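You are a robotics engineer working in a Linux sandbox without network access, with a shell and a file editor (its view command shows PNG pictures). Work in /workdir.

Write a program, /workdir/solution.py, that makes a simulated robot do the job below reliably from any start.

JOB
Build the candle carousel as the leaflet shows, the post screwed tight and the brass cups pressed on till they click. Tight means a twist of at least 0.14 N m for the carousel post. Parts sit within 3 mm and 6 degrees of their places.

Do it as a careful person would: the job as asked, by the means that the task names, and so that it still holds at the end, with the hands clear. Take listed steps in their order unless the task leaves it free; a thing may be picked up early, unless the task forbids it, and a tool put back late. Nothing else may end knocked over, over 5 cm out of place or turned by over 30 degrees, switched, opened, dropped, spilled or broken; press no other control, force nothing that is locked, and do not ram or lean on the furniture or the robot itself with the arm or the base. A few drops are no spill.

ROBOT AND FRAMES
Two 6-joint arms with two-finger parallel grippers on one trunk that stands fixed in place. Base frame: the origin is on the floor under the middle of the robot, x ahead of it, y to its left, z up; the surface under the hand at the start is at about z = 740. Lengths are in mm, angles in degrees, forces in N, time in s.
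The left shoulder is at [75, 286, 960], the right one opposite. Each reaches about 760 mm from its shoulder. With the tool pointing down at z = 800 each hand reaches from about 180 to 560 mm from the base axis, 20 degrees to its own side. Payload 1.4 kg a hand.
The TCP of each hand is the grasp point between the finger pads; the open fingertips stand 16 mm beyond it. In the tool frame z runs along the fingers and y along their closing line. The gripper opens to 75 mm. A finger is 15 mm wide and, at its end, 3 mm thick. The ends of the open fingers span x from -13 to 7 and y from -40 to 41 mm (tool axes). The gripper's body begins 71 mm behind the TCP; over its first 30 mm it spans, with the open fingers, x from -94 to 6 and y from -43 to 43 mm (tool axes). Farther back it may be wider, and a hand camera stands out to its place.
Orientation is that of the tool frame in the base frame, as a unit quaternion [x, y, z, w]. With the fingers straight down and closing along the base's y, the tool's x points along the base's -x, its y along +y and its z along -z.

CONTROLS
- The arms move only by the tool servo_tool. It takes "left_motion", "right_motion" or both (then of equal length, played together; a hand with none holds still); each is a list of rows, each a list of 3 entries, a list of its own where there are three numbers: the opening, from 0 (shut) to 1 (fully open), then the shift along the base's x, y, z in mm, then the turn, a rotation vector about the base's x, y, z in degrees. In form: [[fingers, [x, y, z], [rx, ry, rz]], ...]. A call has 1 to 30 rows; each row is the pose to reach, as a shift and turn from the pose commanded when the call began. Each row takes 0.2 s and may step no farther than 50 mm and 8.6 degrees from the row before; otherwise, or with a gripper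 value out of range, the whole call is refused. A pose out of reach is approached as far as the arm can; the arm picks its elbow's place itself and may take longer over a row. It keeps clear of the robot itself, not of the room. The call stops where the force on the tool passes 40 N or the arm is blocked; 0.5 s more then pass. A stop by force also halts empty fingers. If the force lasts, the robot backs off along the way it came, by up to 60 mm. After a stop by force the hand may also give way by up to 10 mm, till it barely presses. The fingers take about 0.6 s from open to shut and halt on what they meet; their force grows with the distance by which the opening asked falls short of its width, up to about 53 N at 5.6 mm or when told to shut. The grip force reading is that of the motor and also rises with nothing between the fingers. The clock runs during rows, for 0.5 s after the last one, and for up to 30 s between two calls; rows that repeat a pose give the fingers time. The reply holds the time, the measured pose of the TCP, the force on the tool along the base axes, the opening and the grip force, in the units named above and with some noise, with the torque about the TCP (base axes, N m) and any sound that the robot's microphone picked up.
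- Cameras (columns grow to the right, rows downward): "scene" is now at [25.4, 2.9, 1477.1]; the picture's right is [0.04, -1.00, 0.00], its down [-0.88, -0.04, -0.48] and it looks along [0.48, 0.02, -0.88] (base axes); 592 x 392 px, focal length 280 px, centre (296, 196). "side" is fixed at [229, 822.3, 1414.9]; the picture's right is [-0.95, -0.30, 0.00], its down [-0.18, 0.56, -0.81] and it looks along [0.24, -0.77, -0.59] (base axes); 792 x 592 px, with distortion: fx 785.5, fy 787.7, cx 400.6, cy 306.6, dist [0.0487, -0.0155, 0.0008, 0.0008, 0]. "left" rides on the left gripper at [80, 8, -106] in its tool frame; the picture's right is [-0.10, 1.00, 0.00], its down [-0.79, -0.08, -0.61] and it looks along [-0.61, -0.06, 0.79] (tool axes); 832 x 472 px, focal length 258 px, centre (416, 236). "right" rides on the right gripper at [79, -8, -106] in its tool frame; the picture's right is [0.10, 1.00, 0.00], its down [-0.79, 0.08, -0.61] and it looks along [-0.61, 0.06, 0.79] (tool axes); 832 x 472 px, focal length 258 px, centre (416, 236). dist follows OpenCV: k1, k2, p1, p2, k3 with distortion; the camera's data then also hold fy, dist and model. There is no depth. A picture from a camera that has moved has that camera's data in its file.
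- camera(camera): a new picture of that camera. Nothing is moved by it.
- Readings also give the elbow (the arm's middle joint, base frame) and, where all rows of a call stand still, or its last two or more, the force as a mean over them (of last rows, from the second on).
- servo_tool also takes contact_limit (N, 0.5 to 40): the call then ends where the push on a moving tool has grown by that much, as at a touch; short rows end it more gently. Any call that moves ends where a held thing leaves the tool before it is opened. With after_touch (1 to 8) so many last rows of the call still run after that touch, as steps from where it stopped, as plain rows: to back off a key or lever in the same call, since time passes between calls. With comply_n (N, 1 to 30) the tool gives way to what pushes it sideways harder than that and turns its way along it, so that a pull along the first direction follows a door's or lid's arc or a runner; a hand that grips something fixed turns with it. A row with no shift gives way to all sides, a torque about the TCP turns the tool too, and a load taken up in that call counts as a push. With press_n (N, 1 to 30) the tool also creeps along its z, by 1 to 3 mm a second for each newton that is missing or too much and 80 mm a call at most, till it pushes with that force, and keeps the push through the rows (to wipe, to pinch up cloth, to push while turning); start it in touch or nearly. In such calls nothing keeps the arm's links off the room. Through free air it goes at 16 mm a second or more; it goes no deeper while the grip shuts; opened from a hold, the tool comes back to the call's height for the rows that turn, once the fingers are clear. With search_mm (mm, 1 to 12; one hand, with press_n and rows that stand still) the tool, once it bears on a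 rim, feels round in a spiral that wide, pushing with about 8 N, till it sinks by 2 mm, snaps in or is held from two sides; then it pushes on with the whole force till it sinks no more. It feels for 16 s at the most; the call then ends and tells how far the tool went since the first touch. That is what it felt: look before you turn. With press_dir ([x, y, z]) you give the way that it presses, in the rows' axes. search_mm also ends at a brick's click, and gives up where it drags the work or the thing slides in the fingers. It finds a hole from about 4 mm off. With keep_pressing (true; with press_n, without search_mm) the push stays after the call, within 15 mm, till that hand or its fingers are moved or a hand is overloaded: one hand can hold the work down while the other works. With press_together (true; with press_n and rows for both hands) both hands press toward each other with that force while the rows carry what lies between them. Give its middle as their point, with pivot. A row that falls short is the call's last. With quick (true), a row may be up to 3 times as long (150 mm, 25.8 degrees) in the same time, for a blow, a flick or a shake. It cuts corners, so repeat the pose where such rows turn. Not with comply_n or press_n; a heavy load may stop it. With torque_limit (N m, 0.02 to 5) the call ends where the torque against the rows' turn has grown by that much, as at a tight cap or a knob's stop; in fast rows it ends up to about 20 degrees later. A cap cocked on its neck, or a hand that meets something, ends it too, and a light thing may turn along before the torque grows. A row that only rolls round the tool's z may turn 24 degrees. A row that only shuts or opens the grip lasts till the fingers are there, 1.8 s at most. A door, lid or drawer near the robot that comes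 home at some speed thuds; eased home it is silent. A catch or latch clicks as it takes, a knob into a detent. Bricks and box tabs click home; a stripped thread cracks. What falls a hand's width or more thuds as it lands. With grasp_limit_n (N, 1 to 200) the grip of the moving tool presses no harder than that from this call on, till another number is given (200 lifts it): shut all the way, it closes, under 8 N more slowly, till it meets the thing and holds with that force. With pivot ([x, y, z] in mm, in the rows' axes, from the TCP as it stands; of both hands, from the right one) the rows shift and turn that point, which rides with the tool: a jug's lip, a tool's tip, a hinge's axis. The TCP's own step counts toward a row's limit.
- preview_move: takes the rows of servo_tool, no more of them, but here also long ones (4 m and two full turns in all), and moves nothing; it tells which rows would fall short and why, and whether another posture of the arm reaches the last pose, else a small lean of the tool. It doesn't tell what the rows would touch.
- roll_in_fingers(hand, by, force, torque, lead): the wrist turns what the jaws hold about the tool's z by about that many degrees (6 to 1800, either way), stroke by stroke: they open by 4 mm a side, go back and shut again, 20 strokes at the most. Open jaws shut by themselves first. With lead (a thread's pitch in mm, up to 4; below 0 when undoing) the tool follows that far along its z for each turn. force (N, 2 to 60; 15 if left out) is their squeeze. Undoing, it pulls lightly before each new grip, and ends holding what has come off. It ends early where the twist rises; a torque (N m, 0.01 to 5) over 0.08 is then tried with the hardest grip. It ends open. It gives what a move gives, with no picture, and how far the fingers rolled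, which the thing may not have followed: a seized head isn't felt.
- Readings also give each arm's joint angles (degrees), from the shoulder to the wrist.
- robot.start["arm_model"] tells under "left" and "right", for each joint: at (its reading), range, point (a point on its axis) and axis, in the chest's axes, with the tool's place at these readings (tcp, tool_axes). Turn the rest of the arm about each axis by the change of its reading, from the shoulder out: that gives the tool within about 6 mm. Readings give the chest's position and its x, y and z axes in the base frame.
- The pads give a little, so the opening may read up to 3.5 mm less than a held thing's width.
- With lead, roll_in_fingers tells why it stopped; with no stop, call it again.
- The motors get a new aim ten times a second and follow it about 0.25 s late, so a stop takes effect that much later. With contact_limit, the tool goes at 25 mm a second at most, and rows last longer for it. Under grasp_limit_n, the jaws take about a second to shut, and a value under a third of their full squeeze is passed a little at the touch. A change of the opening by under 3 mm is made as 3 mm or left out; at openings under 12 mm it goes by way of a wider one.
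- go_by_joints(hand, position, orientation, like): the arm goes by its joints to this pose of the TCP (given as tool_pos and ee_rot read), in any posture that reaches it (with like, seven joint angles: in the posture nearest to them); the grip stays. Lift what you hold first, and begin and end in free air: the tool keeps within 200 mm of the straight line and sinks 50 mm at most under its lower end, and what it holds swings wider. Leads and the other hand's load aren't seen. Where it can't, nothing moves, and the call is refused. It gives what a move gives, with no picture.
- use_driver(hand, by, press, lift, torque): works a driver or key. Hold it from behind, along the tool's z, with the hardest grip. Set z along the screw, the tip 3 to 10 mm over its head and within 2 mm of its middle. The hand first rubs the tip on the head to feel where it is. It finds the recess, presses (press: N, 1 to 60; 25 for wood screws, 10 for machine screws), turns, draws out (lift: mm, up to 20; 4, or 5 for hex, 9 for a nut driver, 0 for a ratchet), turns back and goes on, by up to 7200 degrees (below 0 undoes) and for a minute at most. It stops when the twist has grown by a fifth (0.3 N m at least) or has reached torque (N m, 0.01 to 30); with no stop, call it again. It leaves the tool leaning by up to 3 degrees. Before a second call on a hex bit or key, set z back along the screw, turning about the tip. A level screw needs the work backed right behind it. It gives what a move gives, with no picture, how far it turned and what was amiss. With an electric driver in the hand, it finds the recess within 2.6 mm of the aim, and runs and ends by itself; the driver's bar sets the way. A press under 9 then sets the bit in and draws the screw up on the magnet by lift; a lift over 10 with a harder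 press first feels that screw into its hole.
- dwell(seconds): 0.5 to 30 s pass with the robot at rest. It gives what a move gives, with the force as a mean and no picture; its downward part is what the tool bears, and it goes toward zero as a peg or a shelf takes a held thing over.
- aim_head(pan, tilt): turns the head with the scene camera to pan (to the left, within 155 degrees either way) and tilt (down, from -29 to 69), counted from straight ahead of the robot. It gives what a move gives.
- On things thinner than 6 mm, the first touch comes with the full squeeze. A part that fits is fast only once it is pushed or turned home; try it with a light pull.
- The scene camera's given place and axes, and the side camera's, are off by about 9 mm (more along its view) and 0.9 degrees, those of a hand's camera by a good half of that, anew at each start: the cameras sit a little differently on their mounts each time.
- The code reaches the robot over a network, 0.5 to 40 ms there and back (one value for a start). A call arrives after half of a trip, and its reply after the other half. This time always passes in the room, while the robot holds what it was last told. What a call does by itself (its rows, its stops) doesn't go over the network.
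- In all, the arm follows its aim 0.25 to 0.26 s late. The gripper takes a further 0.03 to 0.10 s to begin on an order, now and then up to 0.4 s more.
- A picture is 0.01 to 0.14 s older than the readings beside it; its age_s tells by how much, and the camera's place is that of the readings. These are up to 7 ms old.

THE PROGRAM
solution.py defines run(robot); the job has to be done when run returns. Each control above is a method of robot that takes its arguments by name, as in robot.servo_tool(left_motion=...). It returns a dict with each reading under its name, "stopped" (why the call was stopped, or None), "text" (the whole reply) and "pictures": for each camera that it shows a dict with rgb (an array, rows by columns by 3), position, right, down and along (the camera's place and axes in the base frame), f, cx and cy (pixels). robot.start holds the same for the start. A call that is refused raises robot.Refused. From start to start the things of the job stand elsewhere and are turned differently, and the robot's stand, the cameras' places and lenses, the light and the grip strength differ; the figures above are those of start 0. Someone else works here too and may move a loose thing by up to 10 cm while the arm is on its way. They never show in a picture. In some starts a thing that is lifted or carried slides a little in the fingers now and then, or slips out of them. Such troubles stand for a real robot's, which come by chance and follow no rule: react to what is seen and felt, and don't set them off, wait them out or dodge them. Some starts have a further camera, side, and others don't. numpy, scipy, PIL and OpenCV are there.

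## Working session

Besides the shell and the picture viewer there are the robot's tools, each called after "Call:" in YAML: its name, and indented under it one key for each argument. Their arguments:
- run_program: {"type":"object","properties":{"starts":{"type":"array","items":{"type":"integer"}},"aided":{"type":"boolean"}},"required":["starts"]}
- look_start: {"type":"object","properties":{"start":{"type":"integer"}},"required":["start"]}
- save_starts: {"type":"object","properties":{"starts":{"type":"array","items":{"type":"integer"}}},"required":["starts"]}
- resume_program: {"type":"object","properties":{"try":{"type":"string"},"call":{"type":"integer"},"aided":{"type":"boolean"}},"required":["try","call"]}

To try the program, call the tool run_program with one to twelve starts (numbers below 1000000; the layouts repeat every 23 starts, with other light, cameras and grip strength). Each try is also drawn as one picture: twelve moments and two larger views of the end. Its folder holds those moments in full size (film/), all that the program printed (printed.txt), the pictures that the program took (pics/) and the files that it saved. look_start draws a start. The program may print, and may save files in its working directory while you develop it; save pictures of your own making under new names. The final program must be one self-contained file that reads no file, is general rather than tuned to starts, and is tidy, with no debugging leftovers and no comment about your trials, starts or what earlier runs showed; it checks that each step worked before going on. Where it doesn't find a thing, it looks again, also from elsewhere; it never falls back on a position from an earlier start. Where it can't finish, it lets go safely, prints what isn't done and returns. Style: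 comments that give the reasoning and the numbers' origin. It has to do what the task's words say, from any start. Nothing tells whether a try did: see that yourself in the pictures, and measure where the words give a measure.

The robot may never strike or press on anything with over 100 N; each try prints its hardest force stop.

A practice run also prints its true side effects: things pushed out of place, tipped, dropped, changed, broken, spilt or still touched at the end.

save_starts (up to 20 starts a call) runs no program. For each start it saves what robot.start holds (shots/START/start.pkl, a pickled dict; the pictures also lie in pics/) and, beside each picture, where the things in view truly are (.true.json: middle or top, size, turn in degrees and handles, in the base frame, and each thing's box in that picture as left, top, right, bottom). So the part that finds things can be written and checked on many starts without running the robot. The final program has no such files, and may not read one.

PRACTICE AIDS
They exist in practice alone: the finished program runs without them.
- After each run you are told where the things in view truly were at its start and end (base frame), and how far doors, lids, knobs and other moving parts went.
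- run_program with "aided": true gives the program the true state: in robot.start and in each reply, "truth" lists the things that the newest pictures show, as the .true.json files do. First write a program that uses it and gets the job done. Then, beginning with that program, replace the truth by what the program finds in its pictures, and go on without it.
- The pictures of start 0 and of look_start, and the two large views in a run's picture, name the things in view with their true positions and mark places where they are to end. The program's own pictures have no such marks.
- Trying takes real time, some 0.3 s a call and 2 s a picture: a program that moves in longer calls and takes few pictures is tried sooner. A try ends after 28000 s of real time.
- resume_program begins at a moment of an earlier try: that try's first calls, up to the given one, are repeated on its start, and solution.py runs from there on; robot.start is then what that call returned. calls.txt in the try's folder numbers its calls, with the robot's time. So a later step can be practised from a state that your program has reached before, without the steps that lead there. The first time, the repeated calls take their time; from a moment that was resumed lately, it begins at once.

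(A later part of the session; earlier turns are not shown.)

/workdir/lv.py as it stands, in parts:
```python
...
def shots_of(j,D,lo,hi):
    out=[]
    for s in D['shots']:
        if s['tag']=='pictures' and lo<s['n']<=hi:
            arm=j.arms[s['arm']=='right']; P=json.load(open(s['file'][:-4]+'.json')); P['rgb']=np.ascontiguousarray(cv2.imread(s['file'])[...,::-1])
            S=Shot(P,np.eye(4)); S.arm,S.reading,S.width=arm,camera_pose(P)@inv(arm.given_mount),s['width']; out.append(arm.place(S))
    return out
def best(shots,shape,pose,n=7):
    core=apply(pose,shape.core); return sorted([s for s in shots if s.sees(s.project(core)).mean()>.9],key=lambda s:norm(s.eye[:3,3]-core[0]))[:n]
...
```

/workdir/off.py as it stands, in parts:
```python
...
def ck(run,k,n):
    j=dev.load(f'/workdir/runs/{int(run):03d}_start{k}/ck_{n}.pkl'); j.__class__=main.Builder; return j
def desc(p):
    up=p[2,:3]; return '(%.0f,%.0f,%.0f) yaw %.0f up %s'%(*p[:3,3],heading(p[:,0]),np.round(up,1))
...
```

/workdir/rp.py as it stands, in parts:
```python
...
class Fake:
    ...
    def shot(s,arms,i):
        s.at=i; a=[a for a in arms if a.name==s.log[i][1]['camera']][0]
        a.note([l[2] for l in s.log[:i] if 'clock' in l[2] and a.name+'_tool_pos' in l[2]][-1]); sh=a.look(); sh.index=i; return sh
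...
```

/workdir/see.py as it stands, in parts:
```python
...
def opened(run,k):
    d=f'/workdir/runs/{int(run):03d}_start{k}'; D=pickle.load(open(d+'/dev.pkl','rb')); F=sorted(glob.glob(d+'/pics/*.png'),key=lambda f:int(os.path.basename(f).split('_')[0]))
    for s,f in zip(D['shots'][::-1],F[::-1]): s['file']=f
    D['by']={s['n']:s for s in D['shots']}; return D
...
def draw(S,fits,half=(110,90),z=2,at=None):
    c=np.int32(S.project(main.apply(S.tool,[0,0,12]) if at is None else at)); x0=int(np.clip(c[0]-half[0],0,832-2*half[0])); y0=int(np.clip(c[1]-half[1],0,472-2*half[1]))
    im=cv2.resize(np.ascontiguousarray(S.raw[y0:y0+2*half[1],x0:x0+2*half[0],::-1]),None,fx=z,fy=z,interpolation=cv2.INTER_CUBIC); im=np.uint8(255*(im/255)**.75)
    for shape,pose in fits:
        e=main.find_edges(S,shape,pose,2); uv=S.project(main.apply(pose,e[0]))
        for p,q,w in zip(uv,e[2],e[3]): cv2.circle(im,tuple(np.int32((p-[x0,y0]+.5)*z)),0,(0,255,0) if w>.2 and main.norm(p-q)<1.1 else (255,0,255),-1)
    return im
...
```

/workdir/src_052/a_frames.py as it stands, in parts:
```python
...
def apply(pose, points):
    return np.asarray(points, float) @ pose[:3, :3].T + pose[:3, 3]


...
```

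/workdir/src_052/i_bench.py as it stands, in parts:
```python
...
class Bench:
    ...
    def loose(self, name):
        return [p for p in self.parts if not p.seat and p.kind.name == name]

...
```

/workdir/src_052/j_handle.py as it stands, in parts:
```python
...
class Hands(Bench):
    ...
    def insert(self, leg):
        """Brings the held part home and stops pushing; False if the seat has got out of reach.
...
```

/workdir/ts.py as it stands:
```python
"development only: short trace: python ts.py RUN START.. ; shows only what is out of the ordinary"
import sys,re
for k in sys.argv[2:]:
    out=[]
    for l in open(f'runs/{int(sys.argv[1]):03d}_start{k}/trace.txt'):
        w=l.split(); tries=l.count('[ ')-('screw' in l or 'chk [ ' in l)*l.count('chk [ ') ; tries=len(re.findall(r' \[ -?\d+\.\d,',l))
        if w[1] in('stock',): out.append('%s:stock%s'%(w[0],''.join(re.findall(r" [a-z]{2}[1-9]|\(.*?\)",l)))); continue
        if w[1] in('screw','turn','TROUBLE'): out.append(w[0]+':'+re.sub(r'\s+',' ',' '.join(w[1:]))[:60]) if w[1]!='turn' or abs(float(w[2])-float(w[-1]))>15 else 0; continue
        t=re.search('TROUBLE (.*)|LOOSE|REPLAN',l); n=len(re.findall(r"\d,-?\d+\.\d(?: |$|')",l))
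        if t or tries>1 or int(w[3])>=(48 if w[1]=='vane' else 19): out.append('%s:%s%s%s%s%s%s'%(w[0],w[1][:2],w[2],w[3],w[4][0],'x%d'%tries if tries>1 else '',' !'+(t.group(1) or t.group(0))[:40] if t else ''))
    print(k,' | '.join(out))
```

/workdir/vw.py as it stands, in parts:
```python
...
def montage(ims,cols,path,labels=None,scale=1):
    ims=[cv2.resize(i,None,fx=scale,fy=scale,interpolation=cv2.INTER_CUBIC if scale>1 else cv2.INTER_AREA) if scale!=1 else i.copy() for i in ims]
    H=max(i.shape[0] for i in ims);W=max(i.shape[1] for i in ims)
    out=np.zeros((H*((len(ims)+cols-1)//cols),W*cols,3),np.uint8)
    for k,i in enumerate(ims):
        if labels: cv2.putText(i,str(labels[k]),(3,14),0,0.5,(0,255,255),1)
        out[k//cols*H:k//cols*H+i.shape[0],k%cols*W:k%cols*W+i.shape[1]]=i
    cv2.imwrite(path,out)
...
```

Call:
run_program:
  starts: [71,72,84,70,76,77,78,81,82,83]

```text
start 71: the program ran to its end; ended at 1842 s after 1077 calls; force stops 0; side effects: none; picture: runs/052_start71/film.png
truly, at the start (base frame, mm): carousel base middle [454.0, -101.0, 757.0], turned -92.0 degrees; red taper candle middle [457.0, -302.0, 785.0], turned -85.0 degrees; wax fir tree middle [271.0, -118.0, 768.0], turned -72.0 degrees; red taper candle middle [461.0, -346.0, 785.0], turned -85.0 degrees; wax fir tree middle [375.0, -370.0, 768.0], turned 89.0 degrees; red taper candle middle [464.0, -391.0, 785.0], turned -85.0 degrees; wax fir tree middle [557.0, -341.0, 768.0], turned -178.0 degrees; red taper candle middle [468.0, -436.0, 785.0], turned -85.0 degrees; wax fir tree middle [303.0, -237.0, 768.0], turned -75.0 degrees; rotor hub middle [425.0, 55.0, 755.0], turned 94.0 degrees; rotor vane middle [617.0, 46.0, 750.0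], turned 167.0 degrees; rotor vane middle [324.0, 166.0, 750.0], turned 23.0 degrees; rotor vane middle [695.0, 284.0, 750.0], turned -3.0 degrees; rotor vane middle [424.0, 241.0, 750.0], turned 167.0 degrees; rotor vane middle [278.0, 24.0, 750.0], turned 161.0 degrees; rotor vane middle [644.0, 196.0, 750.0], turned -27.0 degrees
truly, at the end (base frame, mm): carousel base middle [454.0, -101.0, 757.0], turned -91.0 degrees; red taper candle middle [532.0, -102.0, 811.0], turned -15.0 degrees; wax fir tree middle [416.0, -138.0, 783.0], turned 144.0 degrees; red taper candle middle [376.0, -99.0, 811.0], turned -3.0 degrees; wax fir tree middle [491.0, -140.0, 783.0], turned 50.0 degrees; red taper candle middle [452.0, -179.0, 811.0], turned -34.0 degrees; wax fir tree middle [493.0, -64.0, 783.0], turned 38.0 degrees; red taper candle middle [455.0, -23.0, 811.0], turned -1.0 degrees; wax fir tree middle [416.0, -61.0, 783.0], turned -3.0 degrees; rotor hub middle [454.0, -101.0, 903.0], turned -63.0 degrees; rotor vane middle [518.0, -104.0, 918.0], turned -3.0 degrees; rotor vane middle [390.0, -97.0, 918.0], turned 177.0 degrees; rotor vane middle [489.0, -47.0, 918.0], turned 57.0 degrees; rotor vane middle [483.0, -158.0, 918.0], turned -63.0 degrees; rotor vane middle [419.0, -155.0, 918.0], turned -123.0 degrees; rotor vane middle [425.0, -44.0, 918.0], turned 117.0 degrees
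Trouble: a cup slipped out of the right hand
built [1, 4, 4, 4, 1, 6]

start 72: the program ran to its end; ended at 1604 s after 948 calls; force stops 0; side effects: none; picture: runs/052_start72/film.png
truly, at the start (base frame, mm): carousel base middle [384.0, -41.0, 757.0], turned -90.0 degrees; red taper candle middle [467.0, -265.0, 785.0], turned -88.0 degrees; wax fir tree middle [224.0, -106.0, 768.0], turned -147.0 degrees; red taper candle middle [469.0, -310.0, 785.0], turned -88.0 degrees; wax fir tree middle [536.0, -315.0, 768.0], turned -125.0 degrees; red taper candle middle [471.0, -355.0, 785.0], turned -88.0 degrees; wax fir tree middle [328.0, -180.0, 768.0], turned 99.0 degrees; red taper candle middle [472.0, -400.0, 785.0], turned -88.0 degrees; wax fir tree middle [368.0, -295.0, 768.0], turned 103.0 degrees; rotor hub middle [298.0, 212.0, 755.0], turned -80.0 degrees; rotor vane middle [424.0, 291.0, 750.0], turned -41.0 degrees; rotor vane middle [203.0, -41.0, 750.0], turned 158.0 degrees; rotor vane middle [546.0, 97.0, 750.0], turned 80.0 degrees; rotor vane middle [384.0, 128.0, 764.0], turned -90.0 degrees; rotor vane middle [440.0, 128.0, 764.0], turned -90.0 degrees; rotor vane middle [562.0, 265.0, 750.0], turned -157.0 degrees
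truly, at the end (base frame, mm): carousel base middle [385.0, -40.0, 757.0], turned -88.0 degrees; red taper candle middle [389.0, -118.0, 811.0], turned -120.0 degrees; wax fir tree middle [348.0, -80.0, 783.0], turned 82.0 degrees; red taper candle middle [308.0, -43.0, 811.0], turned -27.0 degrees; wax fir tree middle [422.0, -1.0, 783.0], turned -93.0 degrees; red taper candle middle [464.0, -37.0, 811.0], turned -4.0 degrees; wax fir tree middle [426.0, -77.0, 783.0], turned 81.0 degrees; red taper candle middle [383.0, 38.0, 811.0], turned 13.0 degrees; wax fir tree middle [345.0, -3.0, 783.0], turned 178.0 degrees; rotor hub middle [385.0, -40.0, 903.0], turned 171.0 degrees; rotor vane middle [425.0, 10.0, 918.0], turned 51.0 degrees; rotor vane middle [346.0, -91.0, 918.0], turned -129.0 degrees; rotor vane middle [449.0, -50.0, 918.0], turned -9.0 degrees; rotor vane middle [409.0, -100.0, 918.0], turned -69.0 degrees; rotor vane middle [322.0, -31.0, 918.0], turned 171.0 degrees; rotor vane middle [362.0, 19.0, 918.0], turned 111.0 degrees
built [1, 4, 4, 4, 1, 6]

start 84: the program ran to its end; ended at 1756 s after 1009 calls; force stops 0; side effects: none; picture: runs/052_start84/film.png
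truly, at the start (base frame, mm): carousel base middle [402.0, -39.0, 757.0], turned -90.0 degrees; red taper candle middle [438.0, -268.0, 785.0], turned -83.0 degrees; wax fir tree middle [219.0, -129.0, 768.0], turned -82.0 degrees; red taper candle middle [444.0, -313.0, 785.0], turned -83.0 degrees; wax fir tree middle [555.0, -267.0, 768.0], turned -63.0 degrees; red taper candle middle [450.0, -358.0, 785.0], turned -83.0 degrees; wax fir tree middle [255.0, -406.0, 768.0], turned -21.0 degrees; red taper candle middle [456.0, -402.0, 785.0], turned -83.0 degrees; wax fir tree middle [634.0, -339.0, 768.0], turned -50.0 degrees; rotor hub middle [200.0, 57.0, 755.0], turned 6.0 degrees; rotor vane middle [293.0, 106.0, 750.0], turned 169.0 degrees; rotor vane middle [440.0, 246.0, 764.0], turned 90.0 degrees; rotor vane middle [590.0, 252.0, 750.0], turned 152.0 degrees; rotor vane middle [384.0, 128.0, 764.0], turned -90.0 degrees; rotor vane middle [321.0, 204.0, 750.0], turned -102.0 degrees; rotor vane middle [523.0, 160.0, 762.0], turned 58.0 degrees
truly, at the end (base frame, mm): carousel base middle [402.0, -39.0, 757.0], turned -89.0 degrees; red taper candle middle [480.0, -37.0, 811.0], turned 0.0 degrees; wax fir tree middle [364.0, -77.0, 783.0], turned -69.0 degrees; red taper candle middle [324.0, -40.0, 811.0], turned 38.0 degrees; wax fir tree middle [441.0, -76.0, 783.0], turned 7.0 degrees; red taper candle middle [400.0, 39.0, 811.0], turned 1.0 degrees; wax fir tree middle [363.0, -1.0, 783.0], turned 126.0 degrees; red taper candle middle [403.0, -116.0, 811.0], turned -15.0 degrees; wax fir tree middle [440.0, 1.0, 783.0], turned 47.0 degrees; rotor hub middle [402.0, -39.0, 903.0], turned -134.0 degrees; rotor vane middle [358.0, -85.0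, 918.0], turned -134.0 degrees; rotor vane middle [446.0, 8.0, 918.0], turned 46.0 degrees; rotor vane middle [420.0, -100.0, 918.0], turned -74.0 degrees; rotor vane middle [384.0, 23.0, 918.0], turned 106.0 degrees; rotor vane middle [340.0, -23.0, 918.0], turned 166.0 degrees; rotor vane middle [464.0, -54.0, 918.0], turned -14.0 degrees
Trouble: a cup is not where it was
built [1, 4, 4, 4, 1, 6]

start 70: the program ran to its end; ended at 2017 s after 1177 calls; force stops 0; side effects: none; picture: runs/052_start70/film.png
truly, at the start (base frame, mm): carousel base middle [450.0, -5.0, 757.0], turned -90.0 degrees; red taper candle middle [540.0, -201.0, 785.0], turned -89.0 degrees; wax fir tree middle [286.0, -150.0, 768.0], turned 39.0 degrees; red taper candle middle [541.0, -246.0, 785.0], turned -89.0 degrees; wax fir tree middle [409.0, -147.0, 768.0], turned 135.0 degrees; red taper candle middle [542.0, -291.0, 785.0], turned -89.0 degrees; wax fir tree middle [404.0, -200.0, 768.0], turned -164.0 degrees; red taper candle middle [542.0, -336.0, 785.0], turned -89.0 degrees; wax fir tree middle [364.0, -296.0, 768.0], turned 32.0 degrees; rotor hub middle [282.0, 90.0, 755.0], turned -90.0 degrees; rotor vane middle [592.0, 93.0, 750.0], turned 82.0 degrees; rotor vane middle [274.0, 194.0, 750.0], turned 113.0 degrees; rotor vane middle [588.0, 351.0, 750.0], turned -95.0 degrees; rotor vane middle [434.0, 178.0, 764.0], turned -90.0 degrees; rotor vane middle [490.0, 178.0, 764.0], turned -90.0 degrees; rotor vane middle [362.0, 268.0, 750.0], turned 75.0 degrees
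truly, at the end (base frame, mm): carousel base middle [450.0, -4.0, 757.0], turned -89.0 degrees; red taper candle middle [452.0, -82.0, 811.0], turned -135.0 degrees; wax fir tree middle [411.0, 33.0, 783.0], turned 63.0 degrees; red taper candle middle [373.0, -6.0, 811.0], turned -59.0 degrees; wax fir tree middle [489.0, -41.0, 783.0], turned 50.0 degrees; red taper candle middle [528.0, -2.0, 811.0], turned -14.0 degrees; wax fir tree middle [488.0, 35.0, 783.0], turned -31.0 degrees; red taper candle middle [449.0, 74.0, 811.0], turned 69.0 degrees; wax fir tree middle [413.0, -44.0, 783.0], turned -52.0 degrees; rotor hub middle [450.0, -4.0, 903.0], turned 83.0 degrees; rotor vane middle [458.0, 59.0, 918.0], turned 83.0 degrees; rotor vane middle [442.0, -68.0, 918.0], turned -97.0 degrees; rotor vane middle [501.0, -43.0, 918.0], turned -37.0 degrees; rotor vane middle [391.0, -29.0, 918.0], turned -157.0 degrees; rotor vane middle [399.0, 35.0, 918.0], turned 143.0 degrees; rotor vane middle [510.0, 20.0, 918.0], turned 23.0 degrees
Trouble: the right arm was stopped on its way: out of reach
built [1, 4, 4, 4, 1, 6]

start 76: the program ran to its end; ended at 2097 s after 1082 calls; force stops 0; side effects: none; picture: runs/052_start76/film.png
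truly, at the start (base frame, mm): carousel base middle [459.0, 27.0, 757.0], turned -93.0 degrees; red taper candle middle [470.0, -135.0, 785.0], turned -84.0 degrees; wax fir tree middle [322.0, -144.0, 768.0], turned -157.0 degrees; red taper candle middle [475.0, -180.0, 785.0], turned -84.0 degrees; wax fir tree middle [678.0, -344.0, 768.0], turned -157.0 degrees; red taper candle middle [480.0, -224.0, 785.0], turned -84.0 degrees; wax fir tree middle [552.0, -203.0, 768.0], turned 114.0 degrees; red taper candle middle [484.0, -269.0, 785.0], turned -84.0 degrees; wax fir tree middle [307.0, -262.0, 768.0], turned -58.0 degrees; rotor hub middle [303.0, 139.0, 755.0], turned 9.0 degrees; rotor vane middle [463.0, 303.0, 750.0], turned 8.0 degrees; rotor vane middle [304.0, 240.0, 750.0], turned -51.0 degrees; rotor vane middle [646.0, 304.0, 750.0], turned -14.0 degrees; rotor vane middle [295.0, -37.0, 750.0], turned -138.0 degrees; rotor vane middle [516.0, 163.0, 750.0], turned 160.0 degrees; rotor vane middle [615.0, 369.0, 750.0], turned 3.0 degrees
truly, at the end (base frame, mm): carousel base middle [458.0, 27.0, 757.0], turned -92.0 degrees; red taper candle middle [455.0, -51.0, 811.0], turned -118.0 degrees; wax fir tree middle [499.0, 64.0, 783.0], turned -100.0 degrees; red taper candle middle [380.0, 31.0, 811.0], turned -72.0 degrees; wax fir tree middle [495.0, -12.0, 783.0], turned -51.0 degrees; red taper candle middle [461.0, 106.0, 811.0], turned -30.0 degrees; wax fir tree middle [422.0, 68.0, 783.0], turned -91.0 degrees; red taper candle middle [536.0, 24.0, 811.0], turned -24.0 degrees; wax fir tree middle [418.0, -9.0, 783.0], turned 59.0 degrees; rotor hub middle [458.0, 27.0, 903.0], turned -25.0 degrees; rotor vane middle [406.0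, -10.0, 918.0], turned -145.0 degrees; rotor vane middle [510.0, 65.0, 918.0], turned 35.0 degrees; rotor vane middle [452.0, 91.0, 918.0], turned 95.0 degrees; rotor vane middle [517.0, 1.0, 918.0], turned -25.0 degrees; rotor vane middle [464.0, -36.0, 918.0], turned -85.0 degrees; rotor vane middle [400.0, 54.0, 918.0], turned 155.0 degrees
Trouble: a tree is not where it was
built [1, 4, 4, 4, 1, 6]

start 77: the program ran to its end; ended at 1647 s after 940 calls; force stops 0; side effects: none; picture: runs/052_start77/film.png
truly, at the start (base frame, mm): carousel base middle [452.0, -99.0, 757.0], turned -90.0 degrees; red taper candle middle [539.0, -302.0, 785.0], turned -94.0 degrees; wax fir tree middle [600.0, -439.0, 768.0], turned 17.0 degrees; red taper candle middle [536.0, -347.0, 785.0], turned -94.0 degrees; wax fir tree middle [262.0, -216.0, 768.0], turned 49.0 degrees; red taper candle middle [533.0, -392.0, 785.0], turned -94.0 degrees; wax fir tree middle [283.0, -287.0, 768.0], turned 80.0 degrees; red taper candle middle [530.0, -437.0, 785.0], turned -94.0 degrees; wax fir tree middle [319.0, -190.0, 768.0], turned 99.0 degrees; rotor hub middle [393.0, 56.0, 755.0], turned 83.0 degrees; rotor vane middle [269.0, 66.0, 750.0], turned 162.0 degrees; rotor vane middle [486.0, 210.0, 764.0], turned 86.0 degrees; rotor vane middle [640.0, 138.0, 750.0], turned -112.0 degrees; rotor vane middle [323.0, 199.0, 750.0], turned 172.0 degrees; rotor vane middle [478.0, 93.0, 764.0], turned -94.0 degrees; rotor vane middle [534.0, 89.0, 764.0], turned -94.0 degrees
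truly, at the end (base frame, mm): carousel base middle [453.0, -99.0, 757.0], turned -89.0 degrees; red taper candle middle [532.0, -97.0, 811.0], turned -55.0 degrees; wax fir tree middle [490.0, -60.0, 783.0], turned 150.0 degrees; red taper candle middle [375.0, -101.0, 811.0], turned -1.0 degrees; wax fir tree middle [416.0, -138.0, 783.0], turned -91.0 degrees; red taper candle middle [452.0, -21.0, 811.0], turned -8.0 degrees; wax fir tree middle [414.0, -62.0, 783.0], turned 130.0 degrees; red taper candle middle [455.0, -177.0, 811.0], turned -20.0 degrees; wax fir tree middle [492.0, -136.0, 783.0], turned 55.0 degrees; rotor hub middle [453.0, -99.0, 903.0], turned -84.0 degrees; rotor vane middle [460.0, -163.0, 918.0], turned -84.0 degrees; rotor vane middle [505.0, -61.0, 918.0], turned 36.0 degrees; rotor vane middle [402.0, -138.0, 918.0], turned -144.0 degrees; rotor vane middle [395.0, -74.0, 918.0], turned 156.0 degrees; rotor vane middle [446.0, -36.0, 918.0], turned 96.0 degrees; rotor vane middle [512.0, -125.0, 918.0], turned -24.0 degrees
Trouble: a tree is not where it was
built [1, 4, 4, 4, 1, 6]

start 78: the program ran to its end; ended at 1796 s after 971 calls; force stops 0; side effects: none; picture: runs/052_start78/film.png
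truly, at the start (base frame, mm): carousel base middle [435.0, -3.0, 757.0], turned -89.0 degrees; red taper candle middle [469.0, -164.0, 785.0], turned -86.0 degrees; wax fir tree middle [311.0, -331.0, 768.0], turned 72.0 degrees; red taper candle middle [472.0, -209.0, 785.0], turned -86.0 degrees; wax fir tree middle [275.0, -111.0, 768.0], turned -59.0 degrees; red taper candle middle [476.0, -254.0, 785.0], turned -86.0 degrees; wax fir tree middle [369.0, -203.0, 768.0], turned -91.0 degrees; red taper candle middle [479.0, -299.0, 785.0], turned -86.0 degrees; wax fir tree middle [573.0, -258.0, 768.0], turned -88.0 degrees; rotor hub middle [434.0, 159.0, 755.0], turned -85.0 degrees; rotor vane middle [442.0, 362.0, 750.0], turned -17.0 degrees; rotor vane middle [278.0, 86.0, 750.0], turned -96.0 degrees; rotor vane middle [606.0, 42.0, 750.0], turned 91.0 degrees; rotor vane middle [267.0, 309.0, 750.0], turned 108.0 degrees; rotor vane middle [299.0, 216.0, 750.0], turned 4.0 degrees; rotor vane middle [641.0, 271.0, 750.0], turned -95.0 degrees
truly, at the end (base frame, mm): carousel base middle [433.0, -4.0, 757.0], turned -87.0 degrees; red taper candle middle [438.0, -81.0, 811.0], turned -122.0 degrees; wax fir tree middle [398.0, -44.0, 783.0], turned 1.0 degrees; red taper candle middle [355.0, -8.0, 811.0], turned -67.0 degrees; wax fir tree middle [394.0, 32.0, 783.0], turned -17.0 degrees; red taper candle middle [511.0, 1.0, 811.0], turned -68.0 degrees; wax fir tree middle [474.0, -39.0, 783.0], turned 127.0 degrees; red taper candle middle [429.0, 75.0, 811.0], turned -141.0 degrees; wax fir tree middle [469.0, 37.0, 783.0], turned 0.0 degrees; rotor hub middle [433.0, -3.0, 903.0], turned -84.0 degrees; rotor vane middle [382.0, -41.0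, 918.0], turned -144.0 degrees; rotor vane middle [492.0, -30.0, 918.0], turned -24.0 degrees; rotor vane middle [440.0, -67.0, 918.0], turned -84.0 degrees; rotor vane middle [427.0, 60.0, 918.0], turned 96.0 degrees; rotor vane middle [485.0, 34.0, 918.0], turned 36.0 degrees; rotor vane middle [375.0, 23.0, 918.0], turned 156.0 degrees
built [1, 4, 4, 4, 1, 6]

start 81: the program ran to its end; ended at 2305 s after 1330 calls; force stops 0; side effects: none; picture: runs/052_start81/film.png
truly, at the start (base frame, mm): carousel base middle [451.0, 151.0, 757.0], turned -90.0 degrees; red taper candle middle [520.0, -44.0, 785.0], turned -91.0 degrees; wax fir tree middle [355.0, -105.0, 768.0], turned -17.0 degrees; red taper candle middle [518.0, -89.0, 785.0], turned -91.0 degrees; wax fir tree middle [299.0, -191.0, 768.0], turned 126.0 degrees; red taper candle middle [517.0, -134.0, 785.0], turned -91.0 degrees; wax fir tree middle [448.0, -92.0, 768.0], turned -100.0 degrees; red taper candle middle [516.0, -179.0, 785.0], turned -91.0 degrees; wax fir tree middle [456.0, -160.0, 768.0], turned -89.0 degrees; rotor hub middle [611.0, 260.0, 755.0], turned -23.0 degrees; rotor vane middle [448.0, 432.0, 764.0], turned 93.0 degrees; rotor vane middle [319.0, 280.0, 750.0], turned -179.0 degrees; rotor vane middle [633.0, 460.0, 750.0], turned 100.0 degrees; rotor vane middle [328.0, 476.0, 750.0], turned 160.0 degrees; rotor vane middle [510.0, 317.0, 764.0], turned -87.0 degrees; rotor vane middle [527.0, 456.0, 750.0], turned 169.0 degrees
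truly, at the end (base frame, mm): carousel base middle [452.0, 151.0, 757.0], turned -89.0 degrees; red taper candle middle [453.0, 73.0, 811.0], turned -128.0 degrees; wax fir tree middle [414.0, 112.0, 783.0], turned -125.0 degrees; red taper candle middle [529.0, 153.0, 811.0], turned -55.0 degrees; wax fir tree middle [413.0, 188.0, 783.0], turned 141.0 degrees; red taper candle middle [450.0, 229.0, 811.0], turned -22.0 degrees; wax fir tree middle [489.0, 190.0, 783.0], turned -65.0 degrees; red taper candle middle [374.0, 149.0, 811.0], turned -85.0 degrees; wax fir tree middle [491.0, 114.0, 783.0], turned -44.0 degrees; rotor hub middle [452.0, 151.0, 903.0], turned 132.0 degrees; rotor vane middle [408.0, 199.0, 918.0], turned 132.0 degrees; rotor vane middle [471.0, 212.0, 918.0], turned 72.0 degrees; rotor vane middle [432.0, 90.0, 918.0], turned -108.0 degrees; rotor vane middle [514.0, 165.0, 918.0], turned 12.0 degrees; rotor vane middle [389.0, 138.0, 918.0], turned -168.0 degrees; rotor vane middle [495.0, 104.0, 918.0], turned -48.0 degrees
Trouble: a tree is not where it was
Trouble: the fingers closed to 0.6 mm on a tree
Trouble: the fingers closed to 0.0 mm on a tree
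built [1, 4, 4, 4, 1, 6]

start 82: the program ran to its end; ended at 1652 s after 819 calls; force stops 0; side effects: none; picture: runs/052_start82/film.png
truly, at the start (base frame, mm): carousel base middle [450.0, -105.0, 757.0], turned -90.0 degrees; red taper candle middle [560.0, -305.0, 785.0], turned -90.0 degrees; wax fir tree middle [290.0, -139.0, 768.0], turned 147.0 degrees; red taper candle middle [560.0, -350.0, 785.0], turned -90.0 degrees; wax fir tree middle [652.0, -401.0, 768.0], turned -53.0 degrees; red taper candle middle [560.0, -395.0, 785.0], turned -90.0 degrees; wax fir tree middle [507.0, -335.0, 768.0], turned -90.0 degrees; red taper candle middle [561.0, -440.0, 785.0], turned -90.0 degrees; wax fir tree middle [405.0, -423.0, 768.0], turned 137.0 degrees; rotor hub middle [278.0, -64.0, 755.0], turned -70.0 degrees; rotor vane middle [455.0, 204.0, 764.0], turned 90.0 degrees; rotor vane middle [511.0, 204.0, 764.0], turned 90.0 degrees; rotor vane middle [567.0, 204.0, 764.0], turned 90.0 degrees; rotor vane middle [556.0, 42.0, 750.0], turned 147.0 degrees; rotor vane middle [355.0, 44.0, 750.0], turned -170.0 degrees; rotor vane middle [635.0, 241.0, 750.0], turned 69.0 degrees
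truly, at the end (base frame, mm): carousel base middle [450.0, -105.0, 757.0], turned -89.0 degrees; red taper candle middle [559.0, -304.0, 785.0], turned -91.0 degrees; wax fir tree middle [411.0, -67.0, 783.0], turned -164.0 degrees; red taper candle middle [558.0, -349.0, 785.0], turned -89.0 degrees; wax fir tree middle [413.0, -143.0, 783.0], turned -146.0 degrees; red taper candle middle [400.0, -363.0, 779.0], turned -84.0 degrees; wax fir tree middle [488.0, -67.0, 783.0], turned 127.0 degrees; red taper candle middle [459.0, -282.0, 779.0], turned -81.0 degrees; wax fir tree middle [488.0, -143.0, 783.0], turned 164.0 degrees; rotor hub middle [278.0, -64.0, 755.0], turned -70.0 degrees; rotor vane middle [455.0, 204.0, 764.0], turned 90.0 degrees; rotor vane middle [511.0, 204.0, 764.0], turned 90.0 degrees; rotor vane middle [567.0, 204.0, 764.0], turned 90.0 degrees; rotor vane middle [556.0, 42.0, 750.0], turned 147.0 degrees; rotor vane middle [355.0, 44.0, 750.0], turned -170.0 degrees; rotor vane middle [635.0, 241.0, 750.0], turned 69.0 degrees
Trouble: a cup is not where it was
Trouble: a cup slipped out of the right hand
Trouble: a cup slipped out of the right hand
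Trouble: no hand can bring a cup to its seat
Trouble: no hand can bring a cup to its seat
Trouble: no hand can bring a cup to its seat
Trouble: no hand can bring a cup to its seat
Trouble: no hand can bring a cup to its seat
Trouble: no hand can bring a cup to its seat
Trouble: no hand can bring a cup to its seat
Trouble: no hand can bring a cup to its seat
Trouble: no hand can bring a cup to its seat
Trouble: no hand can bring a cup to its seat
stopped [1, 4, 3, 0, 0, 0]

start 83: the program ran to its end; ended at 1808 s after 1098 calls; force stops 0; side effects: none; picture: runs/052_start83/film.png
truly, at the start (base frame, mm): carousel base middle [443.0, 47.0, 757.0], turned -89.0 degrees; red taper candle middle [565.0, -156.0, 785.0], turned -93.0 degrees; wax fir tree middle [404.0, 192.0, 768.0], turned -3.0 degrees; red taper candle middle [563.0, -201.0, 785.0], turned -93.0 degrees; wax fir tree middle [642.0, -126.0, 768.0], turned 159.0 degrees; red taper candle middle [561.0, -246.0, 785.0], turned -93.0 degrees; wax fir tree middle [389.0, -133.0, 768.0], turned 36.0 degrees; red taper candle middle [559.0, -291.0, 785.0], turned -93.0 degrees; wax fir tree middle [325.0, -196.0, 768.0], turned 9.0 degrees; rotor hub middle [340.0, 210.0, 755.0], turned -90.0 degrees; rotor vane middle [289.0, 96.0, 750.0], turned 76.0 degrees; rotor vane middle [460.0, 369.0, 750.0], turned 171.0 degrees; rotor vane middle [629.0, 334.0, 750.0], turned -67.0 degrees; rotor vane middle [558.0, 194.0, 750.0], turned -156.0 degrees; rotor vane middle [465.0, 241.0, 764.0], turned -96.0 degrees; rotor vane middle [313.0, 306.0, 750.0], turned -157.0 degrees
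truly, at the end (base frame, mm): carousel base middle [443.0, 47.0, 757.0], turned -86.0 degrees; red taper candle middle [521.0, 52.0, 811.0], turned -42.0 degrees; wax fir tree middle [408.0, 6.0, 783.0], turned -70.0 degrees; red taper candle middle [365.0, 41.0, 811.0], turned -125.0 degrees; wax fir tree middle [479.0, 88.0, 783.0], turned 8.0 degrees; red taper candle middle [438.0, 125.0, 811.0], turned -16.0 degrees; wax fir tree middle [402.0, 82.0, 783.0], turned 39.0 degrees; red taper candle middle [449.0, -31.0, 811.0], turned -119.0 degrees; wax fir tree middle [484.0, 12.0, 783.0], turned -94.0 degrees; rotor hub middle [443.0, 47.0, 903.0], turned 101.0 degrees; rotor vane middle [431.0, 110.0, 918.0], turned 101.0 degrees; rotor vane middle [504.0, 26.0, 918.0], turned -19.0 degrees; rotor vane middle [455.0, -16.0, 918.0], turned -79.0 degrees; rotor vane middle [383.0, 68.0, 918.0], turned 161.0 degrees; rotor vane middle [395.0, 5.0, 918.0], turned -139.0 degrees; rotor vane middle [492.0, 89.0, 918.0], turned 41.0 degrees
built [1, 4, 4, 4, 1, 6]
```

```bash
cd /workdir && export OMP_NUM_THREADS=1 OPENBLAS_NUM_THREADS=1 && python ts.py 52 71 72 84 70 76 77 78 81 82 83; sed -n '/cup/p;/stock/p' runs/052_start82/trace.txt | cut -c1-260 | head -24
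```

```text
71 50:stock po1 tr4 cu4 ca4 hu1 va6 | 73:screw [ 1.5 -0.9 0.4] | 287:cur4= !a cup slipped out of the right hand | 330:stock cu3 ca4 hu1 va6 | 358:cul5=x3 | 643:var4=x2 | 896:val205> | 1000:var4=x2 | 1076:stock
72 50:stock po1 tr4 cu4 ca4 hu1 va6 | 74:screw [ 2.1 -3.2 1.6] | 500:var791> | 539:val587> | 623:val4=x4 | 947:stock
84 50:stock po1 tr4 cu4 ca4 hu1 va6 | 72:screw [ 1.1 -0.5 0.6] | 253:trr3=x2 | 351:cur30> | 398:cur1> !REPLAN | 400:cur16> !a cup is not where it was | 436:stock cu1 ca4 hu1 va6 | 604:hul22> | 650:val4=x2 | 1008:stock
70 50:stock po1 tr4 cu4 ca4 hu1 va6 | 69:por5=x2 | 110:screw [-0.9 1.5 0.9] | 440:cur6=x4 | 582:car5= !the right arm was stopped on its way: ou | 628:stock ca2 hu1 va6 | 717:val76> | 830:val5=x4 | 1000:var5=x3 | 1065:turn 170 True got 113 | 1176:stock
76 50:stock po1 tr4 cu4 ca4 hu1 va6 | 73:screw [2.3 1.1 1.2] | 142:trl3= !a tree is not where it was | 176:stock tr4 cu4 ca4 hu1 va6('tree', 100) | 243:trr7=x3 | 302:trr34> | 553:car26> | 596:car6=x2 | 720:val4=x2 | 975:val198> | 1081:stock
77 50:stock po1 tr4 cu4 ca4 hu1 va6 | 75:screw [ 1.6 -1.7 1.1] | 149:trr3= !a tree is not where it was | 182:stock tr4 cu4 ca4 hu1 va6('tree', 102) | 238:trr34> | 577:val348> | 939:stock
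78 50:stock po1 tr4 cu4 ca4 hu1 va6 | 89:screw [ 0.3 -1.2 2.2] | 541:var106> | 563:var4= !REPLAN | 845:val21> !REPLAN | 848:val258> | 868:var10= !REPLAN | 891:val9=x2 | 970:stock
81 50:stock po1 tr4 cu4 ca4 hu1 va6 | 92:screw [2.4 0.5 1.6] | 302:trl3= !a tree is not where it was | 336:stock tr1 cu4 ca4 hu1 va6('tree', 102) | 351:trl31> !the fingers closed to 0.6 mm on a tree | 391:stock tr1 cu4 ca4 hu1 va6('tree', 100) | 391:trr34> !the fingers closed to 0.0 mm on a tree | 430:stock tr1 cu4 ca4 hu1 va6('tree', 96) | 430:trl32> | 682:car26> | 702:cal4=x2 | 863:val3=x2 | 993:val3=x3 | 1174:val3=x2 | 1220:val77> | 1236:val3= !REPLAN | 1329:stock
82 50:stock po1 tr4 cu4 ca4 hu1 va6 | 91:screw [2.3 0.2 0.3] | 292:cur4= !a cup is not where it was | 328:stock cu4 ca4 hu1 va6 | 380:cur4= !a cup slipped out of the right hand | 424:stock cu2 ca4 hu1 va6 | 449:cur22> !a cup slipped out of the right hand | 497:stock cu1 ca4 hu1 va6('cup', 180) | 497:car27> | 517:TROUBLE no hand can bring a cup to its seat | 548:stock cu1 ca4 hu1 va6('cup', 180) | 548:TROUBLE no hand can bring a cup to its seat | 579:stock cu1 ca4 hu1 va6('cup', 180) | 579:TROUBLE no hand can bring a cup to its seat | 610:stock cu1 ca4 hu1 va6('cup', 180) | 610:TROUBLE no hand can bring a cup to its seat | 641:stock cu1 ca4 hu1 va6('cup', 180) | 641:car26> | 662:TROUBLE no hand can bring a cup to its seat | 693:stock cu1 ca4 hu1 va6('cup', 180) | 693:TROUBLE no hand can bring a cup to its seat | 724:stock cu1 ca4 hu1 va6('cup', 180) | 724:TROUBLE no hand can bring a cup to its seat | 755:stock cu1 ca4 hu1 va6('cup', 180) | 755:TROUBLE no hand can bring a cup to its seat | 786:stock cu1 ca4 hu1 va6('cup', 180) | 786:TROUBLE no hand can bring a cup to its seat | 817:stock cu1 ca4 hu1 va6('cup', 180) | 817:TROUBLE no hand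 can bring a cup to its seat
83 50:stock po1 tr4 cu4 ca4 hu1 va6 | 76:screw [1.5 1.1 3.1] | 388:cur22> | 497:car27> | 546:car27> | 684:val4=x2 | 900:val4=x2 | 987:val4=x3 | 1097:stock
50 stock [ 450.1 -101.9] po1 tr4 cu4 ca4 hu1 va6 []
292 cup r 4 =2.1 5s w38.0 TROUBLE a cup is not where it was
328 stock [ 450.4 -101.3] po0 tr0 cu4 ca4 hu1 va6 []
328 cup r 4 =2.1 3s w23.8 0.3,-0.9,40.1' -2.1,-2.1,37.0' 1.7,0.2,17.8' [ -1.1,0.7,5.8 -1.3,-1.4,3.1 -1.2,-0.6,2.7' ] P5 22 -4.5,0.9,-4.5 chk [ 0.9 -0.4  0.6] 0.96
357 cup r 4 =2.2 3s w23.5 -1.7,1.8,41.4' -1.5,0.6,14.4' [ -1.0,0.6,4.4 -0.6,-0.6,2.8 -0.9,-0.8,2.7' ] P4 17 -3.5,-0.4,-2.0 chk [1.2 0.4 0.3] 0.88
380 cup r 4 =2.3 2s w24.2 TROUBLE a cup slipped out of the right hand
424 stock [ 450.9 -102.3] po0 tr0 cu2 ca4 hu1 va6 []
424 cup r 4 =2.4 1s w23.5 3.3,-1.3,40.8' 0.6,0.0,39.5' 0.2,1.5,15.7' [ -1.3,-1.6,4.6 -0.8,-2.4,2.0 -0.3,-1.6,2.2' ] P3 16 -4.1,-0.6,-1.0 chk [ 0.5 -1.3  0.5] 0.91
449 cup r 22 >9.3 3s w23.4 TROUBLE a cup slipped out of the right hand
497 stock [ 451.3 -101.9] po0 tr0 cu1 ca4 hu1 va6 [('cup', 180)]
497 stock [ 451.3 -101.9] po0 tr0 cu1 ca4 hu1 va6 [('cup', 180)]
517 TROUBLE no hand can bring a cup to its seat
548 stock [ 450.5 -102.3] po0 tr0 cu1 ca4 hu1 va6 [('cup', 180)]
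548 stock [ 450.5 -102.3] po0 tr0 cu1 ca4 hu1 va6 [('cup', 180)]
548 TROUBLE no hand can bring a cup to its seat
579 stock [ 451.4 -101.9] po0 tr0 cu1 ca4 hu1 va6 [('cup', 180)]
579 stock [ 451.4 -101.9] po0 tr0 cu1 ca4 hu1 va6 [('cup', 180)]
579 TROUBLE no hand can bring a cup to its seat
610 stock [ 450.6 -101.9] po0 tr0 cu1 ca4 hu1 va6 [('cup', 180)]
610 stock [ 450.6 -101.9] po0 tr0 cu1 ca4 hu1 va6 [('cup', 180)]
610 TROUBLE no hand can bring a cup to its seat
641 stock [ 451.2 -101.1] po0 tr0 cu1 ca4 hu1 va6 [('cup', 180)]
641 stock [ 451.2 -101.1] po0 tr0 cu1 ca4 hu1 va6 [('cup', 180)]
662 TROUBLE no hand can bring a cup to its seat
```

View /workdir/runs/052_start82/film.png

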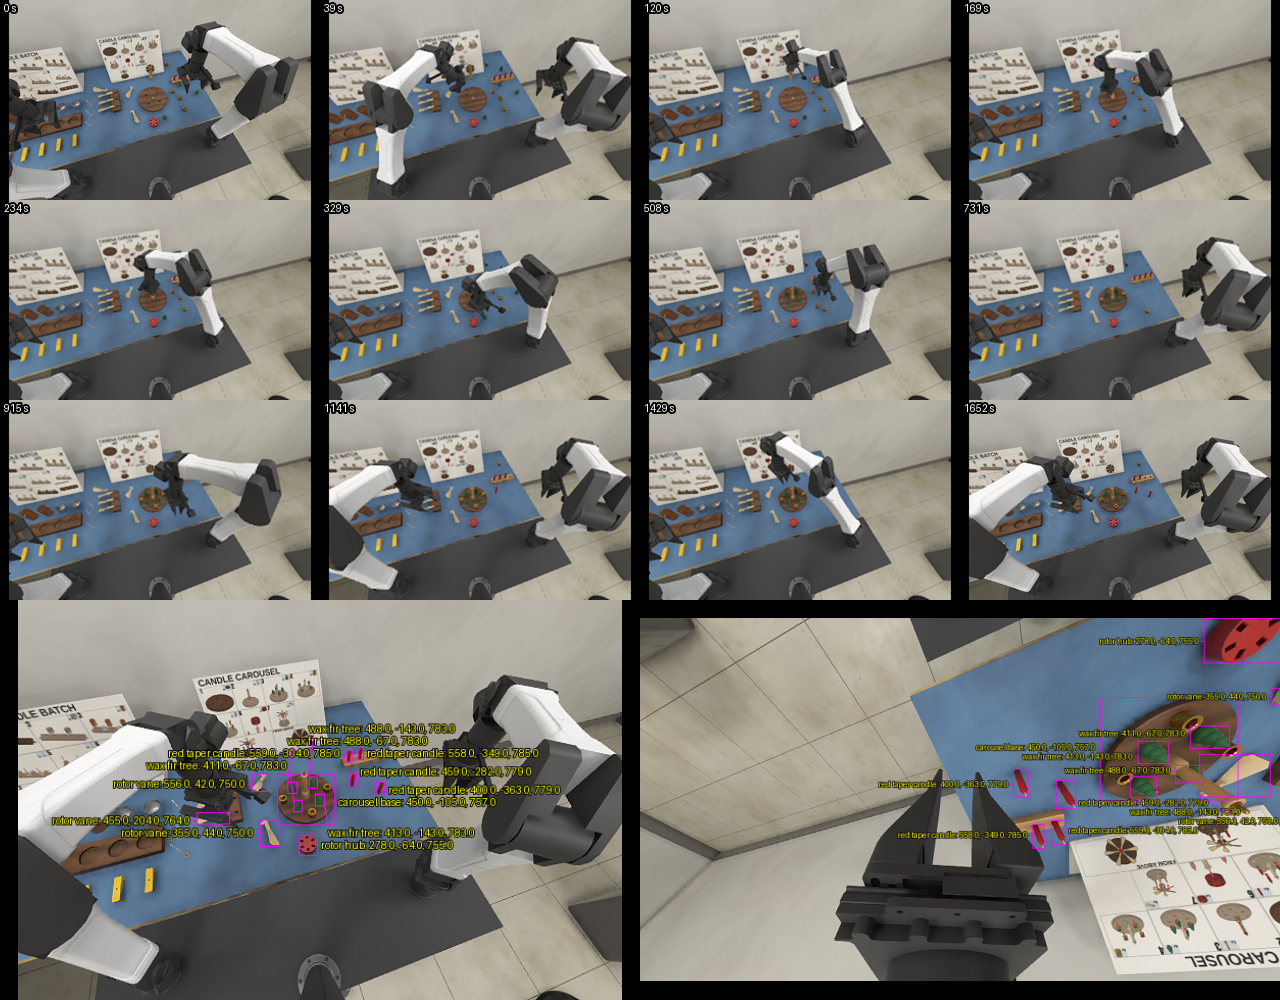

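```bash
cd /workdir && export OMP_NUM_THREADS=1 OPENBLAS_NUM_THREADS=1 && cat > /tmp/q.py <<'EOF'
import sys; sys.path.insert(0,'/workdir')
from lv import *
import vw
D=see.opened(52,82)
for n in (449,497,548,693):
    j=ck(52,82,n); print(n,[desc(p.pose) for p in j.loose('cup')])
j=ck(52,82,497); p=j.loose('cup')[0]; S=shots_of(j,D,455,497)
ims=[see.draw(s,[(CUP,p.pose)],(60,50),3,apply(p.pose,CUP.middle)) for s in best(S,CUP,p.pose,5)]
for s in D['shots']:
    if 449<s['n']<470 and s['tag']!='pictures': print(s['n'],s['tag']); ims.append(see.draw(see.shot(s),[],(180,150),1))
vw.montage(ims,4,'v/a.png')
for n,name,k,r in D['log']:
    if 449<n<=466 and name!='camera': print(n,r['right_tool_pos'],r['right_gripper_width'],r['stopped'],'thud' in r['text'])
EOF
python /tmp/q.py
```

```text
449 ['(745,-308,740) yaw -1 up [-0.  0.  1.]']
497 ['(719,-414,764) yaw 180 up [ 0. -0. -1.]']
548 ['(717,-413,764) yaw 178 up [-0. -0. -1.]']
693 ['(718,-413,764) yaw 179 up [ 0.  0. -1.]']
451 as_planned
454 as_planned
464 carry
450 [716.3, -295.3, 847.8] 38.2 None False
452 [719.1, -296.2, 829.8] 38.2 None False
453 [736.0, -311.2, 788.1] 38.2 None False
455 [732.9, -311.1, 782.8] 38.2 None False
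456 [731.7, -311.4, 783.3] 38.2 None False
457 [735.7, -310.4, 792.0] 38.2 None False
458 [742.9, -314.6, 781.0] 38.2 None False
459 [740.8, -315.1, 774.4] 38.2 None False
460 [740.7, -314.7, 775.0] 38.2 None False
461 [740.0, -315.4, 774.2] 38.2 None False
462 [739.6, -315.3, 776.3] 23.4 None False
463 [732.8, -315.8, 785.4] 23.4 None False
465 [691.9, -301.4, 875.8] 2.0 stopped in row 6 (right hand): the held thing left the tool; the commanded pose is now the measured one False
466 [691.9, -302.0, 874.8] 0.0 None False
```

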